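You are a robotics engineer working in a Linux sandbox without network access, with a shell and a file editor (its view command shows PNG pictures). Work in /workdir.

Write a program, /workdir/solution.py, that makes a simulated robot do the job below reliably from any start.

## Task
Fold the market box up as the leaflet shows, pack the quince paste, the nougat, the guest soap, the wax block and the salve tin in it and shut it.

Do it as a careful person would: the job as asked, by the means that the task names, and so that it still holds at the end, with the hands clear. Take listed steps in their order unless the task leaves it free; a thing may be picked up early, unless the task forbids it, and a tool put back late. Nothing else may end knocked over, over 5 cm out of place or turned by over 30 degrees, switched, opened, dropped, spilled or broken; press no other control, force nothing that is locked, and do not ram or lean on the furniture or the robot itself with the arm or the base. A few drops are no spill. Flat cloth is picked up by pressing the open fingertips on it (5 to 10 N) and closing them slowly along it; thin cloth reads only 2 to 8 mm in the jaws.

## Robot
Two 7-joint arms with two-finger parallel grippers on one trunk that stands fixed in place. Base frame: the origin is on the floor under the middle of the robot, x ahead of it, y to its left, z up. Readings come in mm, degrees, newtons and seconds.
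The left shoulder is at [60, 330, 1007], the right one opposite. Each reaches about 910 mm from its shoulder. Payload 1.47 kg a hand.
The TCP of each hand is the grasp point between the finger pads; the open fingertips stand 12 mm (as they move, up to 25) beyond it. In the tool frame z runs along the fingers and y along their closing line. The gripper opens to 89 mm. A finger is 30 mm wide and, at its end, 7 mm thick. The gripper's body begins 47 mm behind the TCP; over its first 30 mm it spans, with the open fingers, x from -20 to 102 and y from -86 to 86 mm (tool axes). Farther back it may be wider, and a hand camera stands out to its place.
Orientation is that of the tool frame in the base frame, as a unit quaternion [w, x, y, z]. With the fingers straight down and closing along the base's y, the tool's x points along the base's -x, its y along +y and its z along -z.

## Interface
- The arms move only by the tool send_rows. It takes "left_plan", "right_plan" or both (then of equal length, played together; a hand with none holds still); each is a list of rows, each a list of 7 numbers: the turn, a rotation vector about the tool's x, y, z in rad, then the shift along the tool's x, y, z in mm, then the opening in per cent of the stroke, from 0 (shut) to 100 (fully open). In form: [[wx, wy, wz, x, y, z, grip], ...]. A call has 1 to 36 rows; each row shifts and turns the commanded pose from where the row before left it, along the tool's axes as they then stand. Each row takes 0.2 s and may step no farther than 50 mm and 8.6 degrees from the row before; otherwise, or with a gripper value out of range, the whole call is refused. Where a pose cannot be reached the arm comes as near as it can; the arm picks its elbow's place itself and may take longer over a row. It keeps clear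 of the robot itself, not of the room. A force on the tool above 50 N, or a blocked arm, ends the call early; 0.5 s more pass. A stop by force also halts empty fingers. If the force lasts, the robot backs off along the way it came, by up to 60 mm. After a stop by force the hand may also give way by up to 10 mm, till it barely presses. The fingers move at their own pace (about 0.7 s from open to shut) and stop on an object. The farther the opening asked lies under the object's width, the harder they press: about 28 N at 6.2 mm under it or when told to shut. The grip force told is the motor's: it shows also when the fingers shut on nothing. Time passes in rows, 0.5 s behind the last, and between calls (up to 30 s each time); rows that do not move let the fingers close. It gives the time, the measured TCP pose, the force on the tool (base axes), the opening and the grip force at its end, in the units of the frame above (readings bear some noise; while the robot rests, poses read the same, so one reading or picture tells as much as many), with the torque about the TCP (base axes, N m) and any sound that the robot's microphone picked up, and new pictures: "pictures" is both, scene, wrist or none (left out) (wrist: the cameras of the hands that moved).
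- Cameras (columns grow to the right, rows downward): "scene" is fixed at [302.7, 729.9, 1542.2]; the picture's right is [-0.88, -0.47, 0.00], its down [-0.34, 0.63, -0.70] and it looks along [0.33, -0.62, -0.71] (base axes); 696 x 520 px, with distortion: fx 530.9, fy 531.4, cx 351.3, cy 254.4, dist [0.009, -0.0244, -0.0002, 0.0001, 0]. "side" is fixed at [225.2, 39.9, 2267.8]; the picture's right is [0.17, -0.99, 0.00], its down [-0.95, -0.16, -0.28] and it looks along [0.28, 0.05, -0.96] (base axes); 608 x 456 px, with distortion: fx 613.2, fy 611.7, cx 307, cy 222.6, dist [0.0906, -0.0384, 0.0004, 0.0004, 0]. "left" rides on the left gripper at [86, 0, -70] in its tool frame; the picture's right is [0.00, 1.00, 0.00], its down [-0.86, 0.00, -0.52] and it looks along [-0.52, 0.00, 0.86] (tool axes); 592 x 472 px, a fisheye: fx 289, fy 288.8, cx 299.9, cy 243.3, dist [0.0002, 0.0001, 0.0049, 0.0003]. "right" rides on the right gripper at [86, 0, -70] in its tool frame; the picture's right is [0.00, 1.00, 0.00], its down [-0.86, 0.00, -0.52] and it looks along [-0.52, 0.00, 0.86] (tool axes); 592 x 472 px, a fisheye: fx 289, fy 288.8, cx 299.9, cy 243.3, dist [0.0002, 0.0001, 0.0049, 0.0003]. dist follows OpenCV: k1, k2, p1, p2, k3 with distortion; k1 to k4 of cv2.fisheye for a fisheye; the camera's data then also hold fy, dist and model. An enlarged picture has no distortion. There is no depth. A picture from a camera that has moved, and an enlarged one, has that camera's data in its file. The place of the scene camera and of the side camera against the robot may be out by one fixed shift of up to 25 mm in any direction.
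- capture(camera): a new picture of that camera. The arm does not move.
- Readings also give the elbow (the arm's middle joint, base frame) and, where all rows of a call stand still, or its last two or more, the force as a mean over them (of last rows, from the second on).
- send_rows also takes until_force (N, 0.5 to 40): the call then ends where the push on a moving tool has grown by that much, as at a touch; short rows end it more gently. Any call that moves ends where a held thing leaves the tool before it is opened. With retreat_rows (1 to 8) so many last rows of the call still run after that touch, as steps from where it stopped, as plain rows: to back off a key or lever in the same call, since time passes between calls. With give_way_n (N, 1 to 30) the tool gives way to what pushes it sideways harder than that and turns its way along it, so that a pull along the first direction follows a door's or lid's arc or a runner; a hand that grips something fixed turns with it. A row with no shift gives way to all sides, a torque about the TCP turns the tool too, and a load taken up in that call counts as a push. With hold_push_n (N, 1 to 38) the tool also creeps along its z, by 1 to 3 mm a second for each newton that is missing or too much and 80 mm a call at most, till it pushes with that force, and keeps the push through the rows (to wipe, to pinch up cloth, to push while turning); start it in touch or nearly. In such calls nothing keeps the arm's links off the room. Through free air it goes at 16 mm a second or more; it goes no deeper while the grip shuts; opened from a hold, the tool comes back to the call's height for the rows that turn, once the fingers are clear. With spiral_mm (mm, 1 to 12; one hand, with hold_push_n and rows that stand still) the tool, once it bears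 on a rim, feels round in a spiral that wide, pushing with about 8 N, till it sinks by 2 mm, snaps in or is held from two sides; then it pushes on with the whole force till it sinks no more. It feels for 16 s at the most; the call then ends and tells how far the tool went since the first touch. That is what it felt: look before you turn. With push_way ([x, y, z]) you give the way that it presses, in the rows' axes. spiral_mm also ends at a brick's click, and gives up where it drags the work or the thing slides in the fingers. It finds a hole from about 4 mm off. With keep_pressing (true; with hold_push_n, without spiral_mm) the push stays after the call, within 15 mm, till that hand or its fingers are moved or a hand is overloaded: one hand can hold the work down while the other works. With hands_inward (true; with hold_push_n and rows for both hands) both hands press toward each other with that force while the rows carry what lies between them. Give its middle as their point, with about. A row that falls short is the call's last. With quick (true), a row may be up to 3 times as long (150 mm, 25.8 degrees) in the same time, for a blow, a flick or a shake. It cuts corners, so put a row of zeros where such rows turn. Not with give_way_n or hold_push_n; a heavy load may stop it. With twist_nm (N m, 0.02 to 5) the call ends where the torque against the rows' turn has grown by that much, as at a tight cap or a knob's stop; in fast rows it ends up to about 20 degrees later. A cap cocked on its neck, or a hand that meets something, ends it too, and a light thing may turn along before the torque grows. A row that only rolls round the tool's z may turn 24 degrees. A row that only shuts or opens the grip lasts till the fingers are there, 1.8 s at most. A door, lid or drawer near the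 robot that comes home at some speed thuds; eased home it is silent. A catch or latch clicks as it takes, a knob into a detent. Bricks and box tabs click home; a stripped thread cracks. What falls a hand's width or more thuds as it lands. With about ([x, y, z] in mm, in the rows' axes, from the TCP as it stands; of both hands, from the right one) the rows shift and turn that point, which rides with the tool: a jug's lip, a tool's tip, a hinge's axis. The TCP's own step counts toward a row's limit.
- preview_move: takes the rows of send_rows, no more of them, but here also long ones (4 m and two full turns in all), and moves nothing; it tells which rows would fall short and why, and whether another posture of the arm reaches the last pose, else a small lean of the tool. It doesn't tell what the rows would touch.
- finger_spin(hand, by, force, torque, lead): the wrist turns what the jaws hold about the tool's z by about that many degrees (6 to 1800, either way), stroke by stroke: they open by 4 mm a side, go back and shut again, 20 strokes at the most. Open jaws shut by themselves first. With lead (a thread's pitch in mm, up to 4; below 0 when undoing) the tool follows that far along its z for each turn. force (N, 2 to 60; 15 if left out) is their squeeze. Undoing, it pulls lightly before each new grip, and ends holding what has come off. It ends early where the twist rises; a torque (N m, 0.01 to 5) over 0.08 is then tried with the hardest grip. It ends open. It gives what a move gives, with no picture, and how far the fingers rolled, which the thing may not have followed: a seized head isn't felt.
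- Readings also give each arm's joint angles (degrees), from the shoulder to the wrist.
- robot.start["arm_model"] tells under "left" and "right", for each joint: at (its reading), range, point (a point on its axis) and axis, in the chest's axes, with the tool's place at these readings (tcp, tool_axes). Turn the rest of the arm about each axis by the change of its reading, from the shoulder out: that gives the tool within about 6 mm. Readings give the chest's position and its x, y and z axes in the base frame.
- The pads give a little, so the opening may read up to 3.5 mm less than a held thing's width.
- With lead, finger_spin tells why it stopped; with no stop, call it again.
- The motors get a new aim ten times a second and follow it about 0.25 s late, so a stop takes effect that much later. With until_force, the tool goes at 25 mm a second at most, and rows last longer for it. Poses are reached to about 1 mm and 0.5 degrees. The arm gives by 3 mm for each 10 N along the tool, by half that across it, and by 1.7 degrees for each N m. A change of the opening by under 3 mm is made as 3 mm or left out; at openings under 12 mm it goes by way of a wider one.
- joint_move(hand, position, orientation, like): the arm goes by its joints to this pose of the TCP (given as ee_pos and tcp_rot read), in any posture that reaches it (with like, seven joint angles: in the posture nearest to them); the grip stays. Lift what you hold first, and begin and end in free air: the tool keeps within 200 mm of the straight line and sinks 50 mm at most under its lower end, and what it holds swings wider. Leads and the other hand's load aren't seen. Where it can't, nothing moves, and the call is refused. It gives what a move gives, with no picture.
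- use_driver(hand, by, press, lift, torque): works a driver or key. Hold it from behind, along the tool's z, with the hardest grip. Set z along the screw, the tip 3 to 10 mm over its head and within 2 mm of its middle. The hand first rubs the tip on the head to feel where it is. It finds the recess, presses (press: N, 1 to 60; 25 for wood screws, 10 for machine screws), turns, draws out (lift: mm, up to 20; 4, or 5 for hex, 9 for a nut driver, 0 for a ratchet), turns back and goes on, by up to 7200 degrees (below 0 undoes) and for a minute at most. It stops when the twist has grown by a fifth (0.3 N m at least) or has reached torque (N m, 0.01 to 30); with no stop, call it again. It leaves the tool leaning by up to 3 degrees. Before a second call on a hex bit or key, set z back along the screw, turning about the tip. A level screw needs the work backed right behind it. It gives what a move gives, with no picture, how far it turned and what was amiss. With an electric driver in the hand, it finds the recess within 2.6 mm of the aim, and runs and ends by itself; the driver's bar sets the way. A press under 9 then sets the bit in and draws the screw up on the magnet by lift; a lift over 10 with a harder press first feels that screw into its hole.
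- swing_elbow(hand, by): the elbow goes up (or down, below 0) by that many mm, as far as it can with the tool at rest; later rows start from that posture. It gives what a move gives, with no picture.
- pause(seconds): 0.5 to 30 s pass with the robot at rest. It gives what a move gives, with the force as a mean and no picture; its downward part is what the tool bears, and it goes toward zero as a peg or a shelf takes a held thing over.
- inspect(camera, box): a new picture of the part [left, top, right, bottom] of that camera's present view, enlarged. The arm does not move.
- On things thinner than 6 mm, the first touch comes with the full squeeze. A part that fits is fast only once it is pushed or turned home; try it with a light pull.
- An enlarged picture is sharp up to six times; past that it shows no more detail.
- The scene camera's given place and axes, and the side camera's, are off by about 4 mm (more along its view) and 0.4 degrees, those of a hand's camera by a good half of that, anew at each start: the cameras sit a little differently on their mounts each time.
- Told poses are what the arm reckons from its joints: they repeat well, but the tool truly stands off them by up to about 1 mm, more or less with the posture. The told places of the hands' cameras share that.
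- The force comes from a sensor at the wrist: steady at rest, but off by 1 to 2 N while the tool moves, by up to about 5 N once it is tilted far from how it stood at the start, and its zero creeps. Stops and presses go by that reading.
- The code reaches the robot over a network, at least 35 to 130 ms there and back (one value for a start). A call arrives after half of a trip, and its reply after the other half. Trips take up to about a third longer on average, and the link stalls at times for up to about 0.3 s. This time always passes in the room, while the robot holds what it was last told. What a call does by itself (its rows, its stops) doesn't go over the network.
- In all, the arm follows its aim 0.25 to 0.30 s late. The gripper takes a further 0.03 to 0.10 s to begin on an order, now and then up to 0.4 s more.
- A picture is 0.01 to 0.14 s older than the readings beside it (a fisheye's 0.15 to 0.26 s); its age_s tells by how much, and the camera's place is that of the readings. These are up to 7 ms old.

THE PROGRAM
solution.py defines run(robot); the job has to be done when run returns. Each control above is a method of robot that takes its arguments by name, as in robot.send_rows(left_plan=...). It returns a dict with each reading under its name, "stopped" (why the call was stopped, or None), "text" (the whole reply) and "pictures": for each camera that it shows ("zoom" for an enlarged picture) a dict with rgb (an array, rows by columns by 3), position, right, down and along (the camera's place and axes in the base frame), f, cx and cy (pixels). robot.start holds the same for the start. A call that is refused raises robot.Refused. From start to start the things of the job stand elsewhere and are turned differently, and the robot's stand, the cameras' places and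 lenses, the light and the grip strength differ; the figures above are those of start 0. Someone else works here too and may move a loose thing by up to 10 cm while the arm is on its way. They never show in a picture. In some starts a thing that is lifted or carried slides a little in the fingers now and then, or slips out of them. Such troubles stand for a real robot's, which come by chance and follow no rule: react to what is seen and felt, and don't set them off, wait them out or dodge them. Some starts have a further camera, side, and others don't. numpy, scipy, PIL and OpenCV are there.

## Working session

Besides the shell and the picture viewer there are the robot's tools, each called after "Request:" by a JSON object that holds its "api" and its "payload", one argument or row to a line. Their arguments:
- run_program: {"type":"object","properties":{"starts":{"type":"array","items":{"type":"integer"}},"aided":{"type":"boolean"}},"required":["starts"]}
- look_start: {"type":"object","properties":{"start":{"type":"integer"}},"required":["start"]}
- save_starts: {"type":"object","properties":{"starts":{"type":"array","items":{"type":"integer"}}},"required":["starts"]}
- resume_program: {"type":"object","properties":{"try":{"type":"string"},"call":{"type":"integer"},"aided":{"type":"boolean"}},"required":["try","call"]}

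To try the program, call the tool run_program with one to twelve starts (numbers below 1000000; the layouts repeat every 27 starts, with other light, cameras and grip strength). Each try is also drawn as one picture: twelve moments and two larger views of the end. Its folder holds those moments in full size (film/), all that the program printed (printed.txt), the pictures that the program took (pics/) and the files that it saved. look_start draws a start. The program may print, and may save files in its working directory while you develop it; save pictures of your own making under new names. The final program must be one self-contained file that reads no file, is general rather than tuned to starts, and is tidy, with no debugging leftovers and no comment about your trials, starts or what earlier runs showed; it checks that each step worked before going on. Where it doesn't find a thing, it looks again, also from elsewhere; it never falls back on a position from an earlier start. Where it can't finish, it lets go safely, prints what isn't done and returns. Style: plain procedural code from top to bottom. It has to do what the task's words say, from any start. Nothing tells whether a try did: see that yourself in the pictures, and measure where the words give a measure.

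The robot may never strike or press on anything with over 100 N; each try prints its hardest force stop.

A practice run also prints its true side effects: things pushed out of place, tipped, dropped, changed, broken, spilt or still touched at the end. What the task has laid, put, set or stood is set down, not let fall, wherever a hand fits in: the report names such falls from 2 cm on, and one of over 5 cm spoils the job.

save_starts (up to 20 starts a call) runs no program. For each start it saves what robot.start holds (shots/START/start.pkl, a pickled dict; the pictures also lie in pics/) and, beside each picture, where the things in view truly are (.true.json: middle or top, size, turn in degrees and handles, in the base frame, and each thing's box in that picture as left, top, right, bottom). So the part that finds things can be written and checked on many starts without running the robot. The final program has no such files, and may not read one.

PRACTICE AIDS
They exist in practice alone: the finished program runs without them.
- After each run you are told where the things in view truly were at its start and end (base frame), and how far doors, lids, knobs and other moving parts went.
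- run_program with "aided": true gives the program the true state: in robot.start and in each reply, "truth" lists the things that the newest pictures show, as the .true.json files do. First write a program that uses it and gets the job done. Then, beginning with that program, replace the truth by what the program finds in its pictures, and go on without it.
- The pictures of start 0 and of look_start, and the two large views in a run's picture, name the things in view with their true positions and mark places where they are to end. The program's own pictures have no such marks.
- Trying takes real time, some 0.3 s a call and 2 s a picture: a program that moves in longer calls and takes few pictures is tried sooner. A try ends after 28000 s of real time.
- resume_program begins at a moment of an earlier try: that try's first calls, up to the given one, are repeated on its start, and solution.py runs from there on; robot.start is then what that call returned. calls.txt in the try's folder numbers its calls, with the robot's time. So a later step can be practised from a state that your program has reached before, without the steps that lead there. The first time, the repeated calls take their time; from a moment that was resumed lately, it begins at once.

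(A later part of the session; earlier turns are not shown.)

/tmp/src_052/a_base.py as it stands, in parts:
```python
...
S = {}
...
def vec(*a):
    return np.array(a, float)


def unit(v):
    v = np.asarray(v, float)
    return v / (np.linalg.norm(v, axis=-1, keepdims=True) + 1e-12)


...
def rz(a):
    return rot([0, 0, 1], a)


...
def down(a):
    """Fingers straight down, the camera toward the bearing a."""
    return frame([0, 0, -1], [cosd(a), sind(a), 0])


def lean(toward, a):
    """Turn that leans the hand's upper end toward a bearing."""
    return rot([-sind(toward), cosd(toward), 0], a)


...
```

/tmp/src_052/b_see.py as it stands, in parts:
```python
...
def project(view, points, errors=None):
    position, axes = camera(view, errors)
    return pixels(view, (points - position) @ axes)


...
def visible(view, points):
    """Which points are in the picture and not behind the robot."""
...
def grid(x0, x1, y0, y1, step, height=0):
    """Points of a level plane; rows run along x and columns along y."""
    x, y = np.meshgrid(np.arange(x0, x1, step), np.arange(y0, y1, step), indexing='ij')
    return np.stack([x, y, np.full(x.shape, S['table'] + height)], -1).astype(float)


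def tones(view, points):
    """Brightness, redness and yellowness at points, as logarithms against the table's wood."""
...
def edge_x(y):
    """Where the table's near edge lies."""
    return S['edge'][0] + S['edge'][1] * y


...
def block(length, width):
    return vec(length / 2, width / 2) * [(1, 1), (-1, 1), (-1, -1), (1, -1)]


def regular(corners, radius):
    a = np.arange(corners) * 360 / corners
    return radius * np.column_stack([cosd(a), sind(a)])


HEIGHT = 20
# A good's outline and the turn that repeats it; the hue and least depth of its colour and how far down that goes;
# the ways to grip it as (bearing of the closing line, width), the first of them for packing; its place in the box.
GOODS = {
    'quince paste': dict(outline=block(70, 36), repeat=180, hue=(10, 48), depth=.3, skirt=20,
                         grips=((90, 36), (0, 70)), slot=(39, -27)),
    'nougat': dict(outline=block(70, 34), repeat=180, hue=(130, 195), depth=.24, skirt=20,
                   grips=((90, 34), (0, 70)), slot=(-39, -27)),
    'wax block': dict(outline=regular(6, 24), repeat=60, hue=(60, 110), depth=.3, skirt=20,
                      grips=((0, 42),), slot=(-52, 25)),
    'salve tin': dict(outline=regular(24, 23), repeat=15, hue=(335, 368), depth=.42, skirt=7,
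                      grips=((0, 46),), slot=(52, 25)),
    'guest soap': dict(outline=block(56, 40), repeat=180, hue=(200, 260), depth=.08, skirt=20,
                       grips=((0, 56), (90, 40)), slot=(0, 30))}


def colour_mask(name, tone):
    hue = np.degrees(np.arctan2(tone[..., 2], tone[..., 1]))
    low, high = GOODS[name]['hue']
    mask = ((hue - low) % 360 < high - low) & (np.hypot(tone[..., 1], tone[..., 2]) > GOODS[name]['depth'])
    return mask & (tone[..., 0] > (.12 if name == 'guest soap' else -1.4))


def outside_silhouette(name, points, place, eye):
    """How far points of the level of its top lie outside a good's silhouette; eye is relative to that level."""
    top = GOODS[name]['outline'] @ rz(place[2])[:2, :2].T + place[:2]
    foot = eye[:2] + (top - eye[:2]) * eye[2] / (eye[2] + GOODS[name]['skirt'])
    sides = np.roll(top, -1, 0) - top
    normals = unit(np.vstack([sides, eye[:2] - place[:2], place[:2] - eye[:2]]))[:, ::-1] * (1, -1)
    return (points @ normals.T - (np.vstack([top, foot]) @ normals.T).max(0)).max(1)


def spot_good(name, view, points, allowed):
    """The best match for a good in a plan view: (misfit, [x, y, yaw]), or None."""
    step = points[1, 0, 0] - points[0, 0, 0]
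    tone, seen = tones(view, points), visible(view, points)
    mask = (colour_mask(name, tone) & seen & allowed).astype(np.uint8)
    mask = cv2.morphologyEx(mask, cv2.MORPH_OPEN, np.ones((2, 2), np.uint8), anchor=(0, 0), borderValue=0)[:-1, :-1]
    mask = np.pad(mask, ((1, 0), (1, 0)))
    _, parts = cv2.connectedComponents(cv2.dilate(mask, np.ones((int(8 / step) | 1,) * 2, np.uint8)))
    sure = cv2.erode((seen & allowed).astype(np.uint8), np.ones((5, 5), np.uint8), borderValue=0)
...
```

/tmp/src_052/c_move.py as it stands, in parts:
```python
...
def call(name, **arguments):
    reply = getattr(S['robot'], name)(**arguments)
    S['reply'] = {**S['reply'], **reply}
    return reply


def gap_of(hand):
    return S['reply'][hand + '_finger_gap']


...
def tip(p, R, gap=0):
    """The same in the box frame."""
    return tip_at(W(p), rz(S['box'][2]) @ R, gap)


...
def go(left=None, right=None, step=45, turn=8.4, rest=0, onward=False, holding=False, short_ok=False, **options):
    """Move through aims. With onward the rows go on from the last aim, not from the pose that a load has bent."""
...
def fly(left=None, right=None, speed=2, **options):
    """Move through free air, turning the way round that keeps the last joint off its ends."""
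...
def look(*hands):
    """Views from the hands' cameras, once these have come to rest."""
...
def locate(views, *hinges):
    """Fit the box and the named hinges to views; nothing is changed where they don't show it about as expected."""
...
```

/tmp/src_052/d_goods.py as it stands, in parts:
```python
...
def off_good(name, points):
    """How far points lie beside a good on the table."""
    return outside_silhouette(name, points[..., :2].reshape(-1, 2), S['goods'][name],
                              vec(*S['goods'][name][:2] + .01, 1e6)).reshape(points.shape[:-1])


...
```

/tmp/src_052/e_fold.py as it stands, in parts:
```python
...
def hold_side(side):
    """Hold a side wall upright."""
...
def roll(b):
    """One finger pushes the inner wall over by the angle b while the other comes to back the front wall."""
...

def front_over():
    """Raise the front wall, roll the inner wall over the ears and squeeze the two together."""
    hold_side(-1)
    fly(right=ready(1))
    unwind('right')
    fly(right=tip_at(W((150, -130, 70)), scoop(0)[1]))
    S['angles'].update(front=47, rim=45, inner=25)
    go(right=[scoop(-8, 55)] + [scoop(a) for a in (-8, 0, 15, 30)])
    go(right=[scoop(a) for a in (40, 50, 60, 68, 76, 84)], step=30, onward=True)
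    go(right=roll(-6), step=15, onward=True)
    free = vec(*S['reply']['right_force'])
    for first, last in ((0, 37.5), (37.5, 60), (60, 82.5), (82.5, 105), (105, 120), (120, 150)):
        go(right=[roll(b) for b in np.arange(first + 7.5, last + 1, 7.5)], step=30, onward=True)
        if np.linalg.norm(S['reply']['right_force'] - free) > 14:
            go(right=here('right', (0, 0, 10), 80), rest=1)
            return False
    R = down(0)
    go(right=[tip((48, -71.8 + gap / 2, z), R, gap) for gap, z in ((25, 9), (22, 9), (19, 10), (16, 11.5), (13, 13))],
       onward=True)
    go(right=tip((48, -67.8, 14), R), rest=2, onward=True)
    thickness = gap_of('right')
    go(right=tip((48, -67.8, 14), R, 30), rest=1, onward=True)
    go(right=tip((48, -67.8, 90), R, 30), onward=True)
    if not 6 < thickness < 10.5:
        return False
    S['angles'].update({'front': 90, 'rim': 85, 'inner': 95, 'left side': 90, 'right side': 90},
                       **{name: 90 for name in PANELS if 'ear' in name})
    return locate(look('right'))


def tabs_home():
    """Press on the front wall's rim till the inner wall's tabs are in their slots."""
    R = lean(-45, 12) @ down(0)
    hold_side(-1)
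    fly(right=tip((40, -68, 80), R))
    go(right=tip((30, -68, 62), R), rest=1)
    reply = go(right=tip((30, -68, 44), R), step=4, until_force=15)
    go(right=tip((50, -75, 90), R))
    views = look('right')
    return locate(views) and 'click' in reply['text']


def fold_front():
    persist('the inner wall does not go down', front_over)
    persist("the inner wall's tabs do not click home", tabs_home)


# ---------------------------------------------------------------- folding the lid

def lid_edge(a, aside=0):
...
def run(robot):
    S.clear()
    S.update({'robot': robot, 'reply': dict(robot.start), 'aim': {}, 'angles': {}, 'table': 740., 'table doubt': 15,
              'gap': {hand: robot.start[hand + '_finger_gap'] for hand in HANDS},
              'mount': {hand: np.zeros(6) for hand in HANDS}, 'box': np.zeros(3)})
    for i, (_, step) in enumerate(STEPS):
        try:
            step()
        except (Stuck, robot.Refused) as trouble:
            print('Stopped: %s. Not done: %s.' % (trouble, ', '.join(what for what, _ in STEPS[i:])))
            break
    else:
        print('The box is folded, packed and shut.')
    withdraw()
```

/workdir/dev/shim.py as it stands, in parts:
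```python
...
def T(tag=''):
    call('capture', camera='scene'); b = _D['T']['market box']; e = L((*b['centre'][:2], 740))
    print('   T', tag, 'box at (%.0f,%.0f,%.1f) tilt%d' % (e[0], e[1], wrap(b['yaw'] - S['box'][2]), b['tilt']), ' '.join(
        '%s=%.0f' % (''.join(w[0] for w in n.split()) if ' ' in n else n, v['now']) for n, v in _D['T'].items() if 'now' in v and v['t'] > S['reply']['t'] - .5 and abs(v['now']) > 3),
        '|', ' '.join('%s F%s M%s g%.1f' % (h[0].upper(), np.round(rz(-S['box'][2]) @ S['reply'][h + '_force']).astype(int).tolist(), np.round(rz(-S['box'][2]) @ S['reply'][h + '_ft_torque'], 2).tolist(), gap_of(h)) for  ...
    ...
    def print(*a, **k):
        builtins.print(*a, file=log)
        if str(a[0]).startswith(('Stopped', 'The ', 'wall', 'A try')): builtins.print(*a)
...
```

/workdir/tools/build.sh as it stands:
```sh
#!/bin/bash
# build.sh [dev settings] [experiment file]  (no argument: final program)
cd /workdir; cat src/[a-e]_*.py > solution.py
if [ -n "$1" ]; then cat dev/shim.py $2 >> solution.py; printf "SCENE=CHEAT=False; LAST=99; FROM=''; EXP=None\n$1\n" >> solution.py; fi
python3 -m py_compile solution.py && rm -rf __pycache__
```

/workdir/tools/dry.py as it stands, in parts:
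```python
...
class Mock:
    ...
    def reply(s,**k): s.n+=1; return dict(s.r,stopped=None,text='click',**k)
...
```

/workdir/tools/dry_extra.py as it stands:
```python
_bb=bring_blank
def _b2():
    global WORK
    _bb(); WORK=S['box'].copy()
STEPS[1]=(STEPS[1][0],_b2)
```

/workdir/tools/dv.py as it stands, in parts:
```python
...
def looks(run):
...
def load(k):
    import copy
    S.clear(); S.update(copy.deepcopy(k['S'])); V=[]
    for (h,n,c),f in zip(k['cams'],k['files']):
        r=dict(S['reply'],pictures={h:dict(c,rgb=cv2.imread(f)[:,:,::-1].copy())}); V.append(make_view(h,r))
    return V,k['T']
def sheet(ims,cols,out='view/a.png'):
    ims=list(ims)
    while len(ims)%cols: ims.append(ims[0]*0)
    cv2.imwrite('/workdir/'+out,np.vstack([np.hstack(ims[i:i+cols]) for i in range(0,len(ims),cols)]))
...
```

```bash
cd /workdir && python3 - <<'E'
import re
p='src/b_see.py'; s=open(p).read()
a=s.index('HEIGHT = 20'); 
new='''HEIGHT = 20
# A good's outline and the turn that repeats it; the outline, hue and least depth of its coloured face, and how far
# down the colour goes; the ways to grip it as (bearing of the closing line, width), the first of them for packing;
# its place in the box.
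GOODS = {
    'quince paste': dict(outline=block(70, 36), repeat=180, face=block(70, 36), hue=(10, 48), depth=.3, skirt=20,
                         grips=((90, 36), (0, 70)), slot=(39, -27)),
    'nougat': dict(outline=block(70, 34), repeat=180, face=block(70, 34), hue=(130, 195), depth=.24, skirt=20,
                   grips=((90, 34), (0, 70)), slot=(-39, -27)),
    'wax block': dict(outline=regular(6, 24), repeat=60, face=regular(6, 24), hue=(60, 110), depth=.3, skirt=20,
                      grips=((0, 42),), slot=(-52, 25)),
    'salve tin': dict(outline=regular(24, 23), repeat=15, face=regular(24, 23), hue=(335, 368), depth=.42, skirt=7,
                      grips=((0, 46),), slot=(52, 25)),
    'guest soap': dict(outline=block(56, 40), repeat=180, face=block(40, 28), hue=(205, 250), depth=.26, skirt=0,
                       grips=((0, 56), (90, 40)), slot=(0, 30))}


def colour_mask(name, tone):
    hue = np.degrees(np.arctan2(tone[..., 2], tone[..., 1]))
    low, high = GOODS[name]['hue']
    mask = ((hue - low) % 360 < high - low) & (np.hypot(tone[..., 1], tone[..., 2]) > GOODS[name]['depth'])
    return mask & (tone[..., 0] > (-.4 if name == 'guest soap' else -1.4))


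def outside_silhouette(outline, skirt, points, place, eye):
    """How far points of the level of its top lie outside a good's silhouette; eye is relative to that level."""
    top = outline @ rz(place[2])[:2, :2].T + place[:2]
    foot = eye[:2] + (top - eye[:2]) * eye[2] / (eye[2] + skirt)
    sides = np.roll(top, -1, 0) - top
    normals = unit(np.vstack([sides, eye[:2] - place[:2], place[:2] - eye[:2]]))[:, ::-1] * (1, -1)
    return (points @ normals.T - (np.vstack([top, foot]) @ normals.T).max(0)).max(1)


def spot_good(name, view, points):
    """The best match for a good in a plan view: (misfit, [x, y, yaw]), or None."""
    good, step = GOODS[name], points[1, 0, 0] - points[0, 0, 0]
    seen = visible(view, points) & (points[..., 0] > edge_x(points[..., 1]) - 20)
    mask = (colour_mask(name, tones(view, points)) & seen).astype(np.uint8)
    mask = cv2.morphologyEx(mask, cv2.MORPH_OPEN, np.ones((2, 2), np.uint8), anchor=(0, 0), borderValue=0)
    mask = np.pad(mask[:-1, :-1], ((1, 0), (1, 0)))
    _, parts = cv2.connectedComponents(cv2.dilate(mask, np.ones((int(8 / step) | 1,) * 2, np.uint8)))
    sure = cv2.erode(seen.astype(np.uint8), np.ones((5, 5), np.uint8), borderValue=0)
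    area = cv2.contourArea(good['face'].astype(np.float32))
    eye = view['position'] - (0, 0, points[0, 0, 2])

    def outside(place):
        return outside_silhouette(good['face'], good['skirt'], rim, place, eye)

    matches = []
    for part in np.flatnonzero(np.bincount((parts * mask).ravel())[1:] * step ** 2 > .2 * area) + 1:
        hull = cv2.convexHull(cv2.findNonZero((parts == part) * mask))
        filled = cv2.fillConvexPoly(np.zeros_like(mask), hull, 1)
        border = (filled > cv2.erode(filled, np.ones((3, 3), np.uint8))) & (mask > 0)
        rim = points[border & (sure > 0)][:, :2]
        if .45 < cv2.contourArea(hull) * step ** 2 / area < 2.4 and len(rim) * step > 60:
            middle = points[filled > 0][:, :2].mean(0)
            start = min((vec(*middle, a) for a in range(0, good['repeat'], 15)), key=lambda v: np.std(outside(v)))
            fit = least_squares(lambda v: np.r_[outside(v) - v[3], .1 * len(rim) ** .5 * v[3]],
                                np.r_[start, 0], loss='soft_l1', max_nfev=25)
            misfit = np.mean(abs(fit.fun)) + .4 * abs(fit.x[3]) + 3 * (1 - len(rim) / border.sum())
            matches.append((misfit, fit.x[:3]))
    return min(matches, key=lambda m: m[0], default=None)


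def find_goods(views, names, points):
    """Look for goods within a plan grid at the level of their tops. Gives {name: [x, y, yaw]}."""
    found = {}
    for view in views:
        for name in names:
            match = spot_good(name, view, points)
            if match and match[0] < 3.5:
                misfit = match[0] + np.linalg.norm(match[1][:2] - view['position'][:2]) / 300
                found[name] = min(found.get(name, (np.inf,)), (misfit, match[1]), key=lambda m: m[0])
    return {name: place for name, (_, place) in found.items()}
'''
open(p,'w').write(s[:a]+new)
p='src/d_goods.py'; s=open(p).read()
s=s.replace('''    return outside_silhouette(name, points[..., :2].reshape(-1, 2), S['goods'][name],
                              vec(*S['goods'][name][:2] + .01, 1e6)).reshape(points.shape[:-1])''','''    place, flat = S['goods'][name], points[..., :2].reshape(-1, 2)
    return outside_silhouette(GOODS[name]['outline'], 0, flat, place, vec(0, 0, 1)).reshape(points.shape[:-1])''')
open(p,'w').write(s)
E
time python3 tools/t12.py
```

```text
051_start0  L10 e8/5 L34 FALSE(465,79)
051_start2 
051_start4 
051_start9 
051_start13  L0 e10/3 L1 e7/0 L25 FALSE(597,-150)
051_start20 
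052_start2  L36 FALSE(464,14)
052_start4  L19 FALSE(358,-138)
052_start5  L1 e8/0
052_start9 
052_start13  L0 e19/86 L1 e7/1 L29 FALSE(518,-38) L37 FALSE(515,123)
052_start20 
found/missed/false [142, 0, 6] near [[1.2, 0.6], [2.0, 1.1], [3.8, 2.2]] far [[2.1, 0.7], [3.6, 2.5], [19.2, 86.0]]
real	1m27.552s
user	1m15.967s
sys	0m12.786s
```

```bash
cd /workdir && cat > /tmp/t13.py <<'E'
exec(open('/workdir/tools/dv.py').read())
name='guest soap'; ims=[]
for run,i in [('051_start0',34),('051_start13',25),('052_start2',36),('052_start4',19),('052_start13',0),('052_start13',29),('052_start13',37),('051_start0',10)]:
    LK=looks(run); V,T=load(LK[i])
    if 'edge' not in S: S['edge']=LK[-1]['S']['edge']
    for v in V:
        m=spot_good(name,v,grid(330,1000,-600,700,2,HEIGHT))
        if not m or m[0]>3.5: continue
        f=m[1]
        if np.linalg.norm(f[:2]-T[name]['centre'][:2])<6: continue
        loc=grid(-34,34,-26,26,.5,HEIGHT); pts=loc@rz(f[2]).T+(*f[:2],0); tone=tones(v,pts)
        lab=(abs(loc[...,0])<18)&(abs(loc[...,1])<12); ring=(abs(loc[...,0])<26)&(abs(loc[...,1])<18.5)&~((abs(loc[...,0])<22)&(abs(loc[...,1])<16))
        print(run,i,round(m[0],2),f.round(),'dist',round(np.linalg.norm(v['position']-pts[68,52])),'lab',np.median(tone[lab],0).round(2),'ring',np.median(tone[ring],0).round(2),v['wood'].round(2))
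        im=v['rgb'][...,::-1].copy(); cv2.circle(im,tuple(project(v,pts[68,52]).astype(int)),30,(0,0,255),2); ims.append(cv2.resize(im,(320,255)))
sheet(ims,4)
E
python3 /tmp/t13.py
```

```text
051_start0 34 2.63 [465.  79.  88.] dist 166 lab [ 0.78 -0.19 -0.24] ring [ 0.12 -0.42  0.01] [4.94 4.7  4.38]
051_start13 25 2.74 [ 598. -150.   94.] dist 389 lab [ 0.71 -0.15 -0.22] ring [ 0.23  0.11 -0.02] [5.   4.85 4.58]
052_start2 36 3.46 [465.  14.  90.] dist 151 lab [ 0.75 -0.13 -0.27] ring [ 0.02  0.46 -0.01] [4.86 4.7  4.33]
052_start4 19 2.82 [ 358. -138.   84.] dist 366 lab [-0.11 -0.17 -0.24] ring [-0.18 -0.07 -0.12] [4.53 4.4  4.22]
052_start13 0 2.9 [ 727. -134.  142.] dist 813 lab [ 0.49 -0.2  -0.22] ring [ 0.52 -0.16 -0.2 ] [4.9 4.7 4.4]
052_start13 29 2.38 [519. -39.  77.] dist 221 lab [ 0.78 -0.23 -0.13] ring [ 0.55 -0.18 -0.08] [4.84 4.58 4.32]
052_start13 37 2.74 [516. 124.  87.] dist 166 lab [ 0.65 -0.25 -0.26] ring [-0.13 -0.45 -0.01] [4.98 4.65 4.24]
051_start0 10 2.94 [ 681. -338.  107.] dist 584 lab [ 0.44 -0.2  -0.22] ring [ 0.58 -0.12 -0.14] [4.96 4.8  4.62]
```

View /workdir/view/a.png

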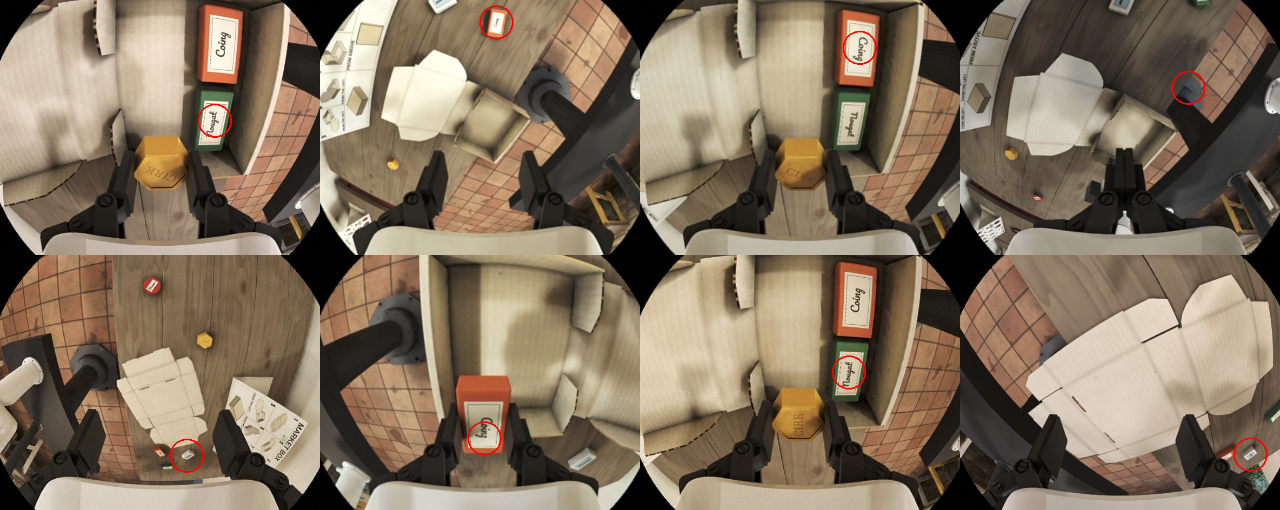

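```bash
cd /workdir && python3 - <<'E'
p='src/b_see.py'; s=open(p).read()
s=s.replace('''    seen = visible(view, points) & (points[..., 0] > edge_x(points[..., 1]) - 20)
    mask = (colour_mask(name, tones(view, points)) & seen).astype(np.uint8)
''','''    tone, seen = tones(view, points), visible(view, points) & (points[..., 0] > edge_x(points[..., 1]) - 20)
    mask = (colour_mask(name, tone) & seen).astype(np.uint8)
''')
s=s.replace('''        if .45 < cv2.contourArea(hull) * step ** 2 / area < 2.4 and len(rim) * step > 60:
''','''        around = cv2.dilate(filled, np.ones((5, 5), np.uint8)) > filled
        on_white = np.median(tone[around][:, 0]) > max(.15, np.median(tone[filled > 0][:, 0]) + .06)
        sized = .45 < cv2.contourArea(hull) * step ** 2 / area < 2.4 and len(rim) * step > 60
        if sized and (on_white or name != 'guest soap'):
''')
open(p,'w').write(s)
p='src/e_fold.py'; s=open(p).read()
old=s[s.index("    go(right=tip((48, -67.8, 14), R), rest=2, onward=True)"):s.index("    S['angles'].update({'front': 90, 'rim': 85")]
s=s.replace(old,"    if not squeeze_front():\n        return False\n")
s=s.replace('''def front_over():''','''def squeeze_front():
    """Squeeze the doubled front wall and slide down off it, which draws the tabs to their slots. Gives if it was thin."""
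    def at(z, gap):
        return tip((48, -67.8, z), down(0), gap)

    go(right=at(15, 0), rest=2, onward=True)
    thickness = gap_of('right')
    go(right=at(12.5, 0), rest=1, onward=True)
    go(right=[at(12, 13), at(11, 13)], rest=1, onward=True)
    go(right=[at(11, 30), at(11, 30), at(90, 30)], onward=True)
    return 6 < thickness < 10.5


def front_over():''')
old=s[s.index("def tabs_home():"):s.index("def fold_front():")]
s=s.replace(old,'''def tabs_home():
    """Press on the front wall's rim till the inner wall's two tabs have clicked into their slots."""
    R = lean(-45, 12) @ down(0)
    hold_side(-1)
    for again in (False, True):
        if again:
            fly(right=tip((48, -66, 80), down(0), 34))
            go(right=tip((48, -66, 15), down(0), 34), step=25)
            squeeze_front()
        fly(right=tip((40, -68, 80), R))
        go(right=tip((30, -68, 62), R), rest=1)
        go(right=tip((30, -68, 44), R), step=4, until_force=15)
        go(right=tip((50, -75, 90), R))
        if S['clicks'] > 1:
            break
    return locate(look('right')) and S['clicks'] > 0


''')
s=s.replace('''def fold_front():
''','''def fold_front():
    S['clicks'] = 0
''')
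s=s.replace("'box': np.zeros(3)})","'box': np.zeros(3), 'clicks': 0})")
open(p,'w').write(s)
p='src/c_move.py'; s=open(p).read()
s=s.replace('''    S['reply'] = {**S['reply'], **reply}
    return reply
''','''    S['reply'] = {**S['reply'], **reply}
    S['clicks'] += ''.join(re.findall(r'heard:.*', reply['text'])).count('click')
    return reply
''')
open(p,'w').write(s)
E
python3 tools/t12.py; grep -h 'heard' runs/05[12]_*/log.txt | sed 's/#[0-9]* [0-9]*s //; s/ [LR]\[.*heard/ heard/; s/|.*//' | sort | uniq -c; grep -n "click" tools/dry.py
```

```text
051_start0  L10 e8/5
051_start2 
051_start4 
051_start9 
051_start13  L0 e10/3 L1 e7/0
051_start20 
052_start2 
052_start4 
052_start5  L1 e8/0
052_start9 
052_start13  L0 e19/86 L1 e7/1
052_start20 
found/missed/false [140, 0, 0] near [[1.2, 0.6], [2.0, 1.1], [3.8, 2.2]] far [[2.0, 0.7], [3.7, 2.5], [19.2, 86.0]]
      9 tabs_home heard: click, click 
30:    def reply(s,**k): s.n+=1; return dict(s.r,stopped=None,text='click',**k)
```

```bash
cd /workdir && sed -i "s/text='click'/text='heard: click, click'/" tools/dry.py && cat > /tmp/t14.py <<'E'
exec(open('/workdir/tools/dv.py').read())
tot={n:[0,0,0] for n in GOODS}
for s in range(40):
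    try: V,T=start(s)
    except Exception as e: continue
    S['edge']=[360,0]; out=''
    for v in V:
        try: F=find_goods([v],GOODS,grid(330,1000,-600,700,2,HEIGHT))
        except Stuck: continue
        for n in GOODS:
            t=T.get(n)
            if not t: continue
            pts=grid(-35,35,-35,35,7,20)+(*t['centre'][:2],0); d=np.linalg.norm(v['position']-t['centre'])
            vis=visible(v,pts).all() and d<560
            if n in F:
                e=np.linalg.norm(F[n][:2]-t['centre'][:2])
                if e>25: out+=' %s FALSE %s'%(n,F[n].round()); tot[n][2]+=1
                else: tot[n][0]+=1
            elif vis: out+=' %s miss d%d'%(n,d); tot[n][1]+=1
    if out: print(s,out)
print(tot)
E
python3 /tmp/t14.py; python3 tools/dry.py 0 9 20 2>&1 | tail -8
```

```text
5  nougat FALSE [ 684. -235.  126.]
19  nougat FALSE [ 397. -581.   23.]
20  nougat FALSE [469. 620. 158.]
35  quince paste miss d552
{'quince paste': [60, 1, 0], 'nougat': [55, 0, 3], 'wax block': [56, 0, 0], 'salve tin': [48, 0, 0], 'guest soap': [61, 0, 0]}
0 x407 y40 n 277 t372 jm 5 | 
9 x497 y40 n 309 t403 jm 5 | 
20 x491 y40 n 311 t398 jm 6 | 
```

```bash
cd /workdir && cat > /tmp/t15.py <<'E'
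exec(open('/workdir/tools/dv.py').read())
ims=[]
for s in (5,19,20):
    V,T=start(s); S['edge']=[360,0]
    for v in V:
        m=spot_good('nougat',v,grid(330,1000,-600,700,2,HEIGHT))
        if m: print(s,v['hand'],m,T['nougat']['centre'])
        if m and m[0]<3.5 and np.linalg.norm(m[1][:2]-T['nougat']['centre'][:2])>25:
            im=v['rgb'][...,::-1].copy(); cv2.circle(im,tuple(project(v,vec(*m[1][:2],760)).astype(int)),30,(0,0,255),2); ims.append(cv2.resize(im,(400,319)))
sheet(ims,3)
E
python3 /tmp/t15.py
```

```text
5 left (np.float64(3.4096210271347704), array([ 683.68827507, -235.17635071,  125.84493046])) [710.0, -278.0, 750.0]
5 right (np.float64(1.8861163207774594), array([ 711.2266904 , -279.73924253,  126.54934075])) [710.0, -278.0, 750.0]
19 left (np.float64(1.5453981959219911), array([ 688.6997034 , -347.09184851,  115.7783114 ])) [686.0, -346.0, 750.0]
19 right (np.float64(2.855217933521959), array([ 397.25601953, -580.97407163,   23.16367709])) [686.0, -346.0, 750.0]
20 left (np.float64(3.213855281766817), array([469.12182957, 619.76179254, 158.17789612])) [726.0, -388.0, 750.0]
```

View /workdir/view/a.png

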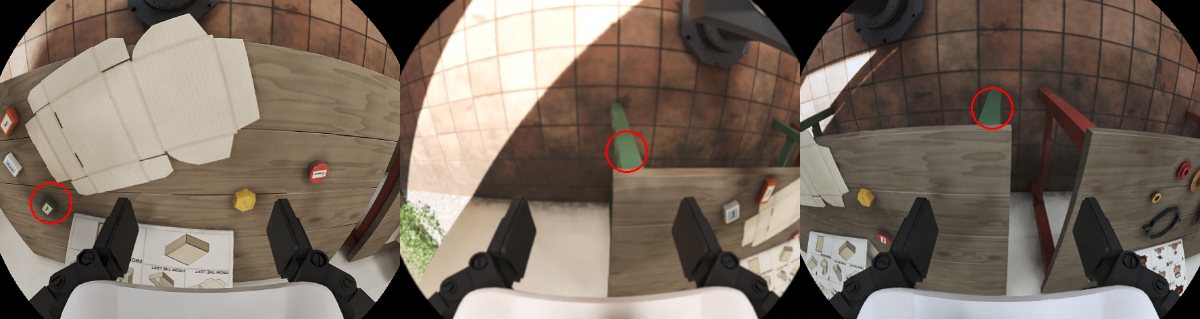

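```bash
cd /workdir && tools/build.sh "SCENE=True"
```

```text
(no output)
```

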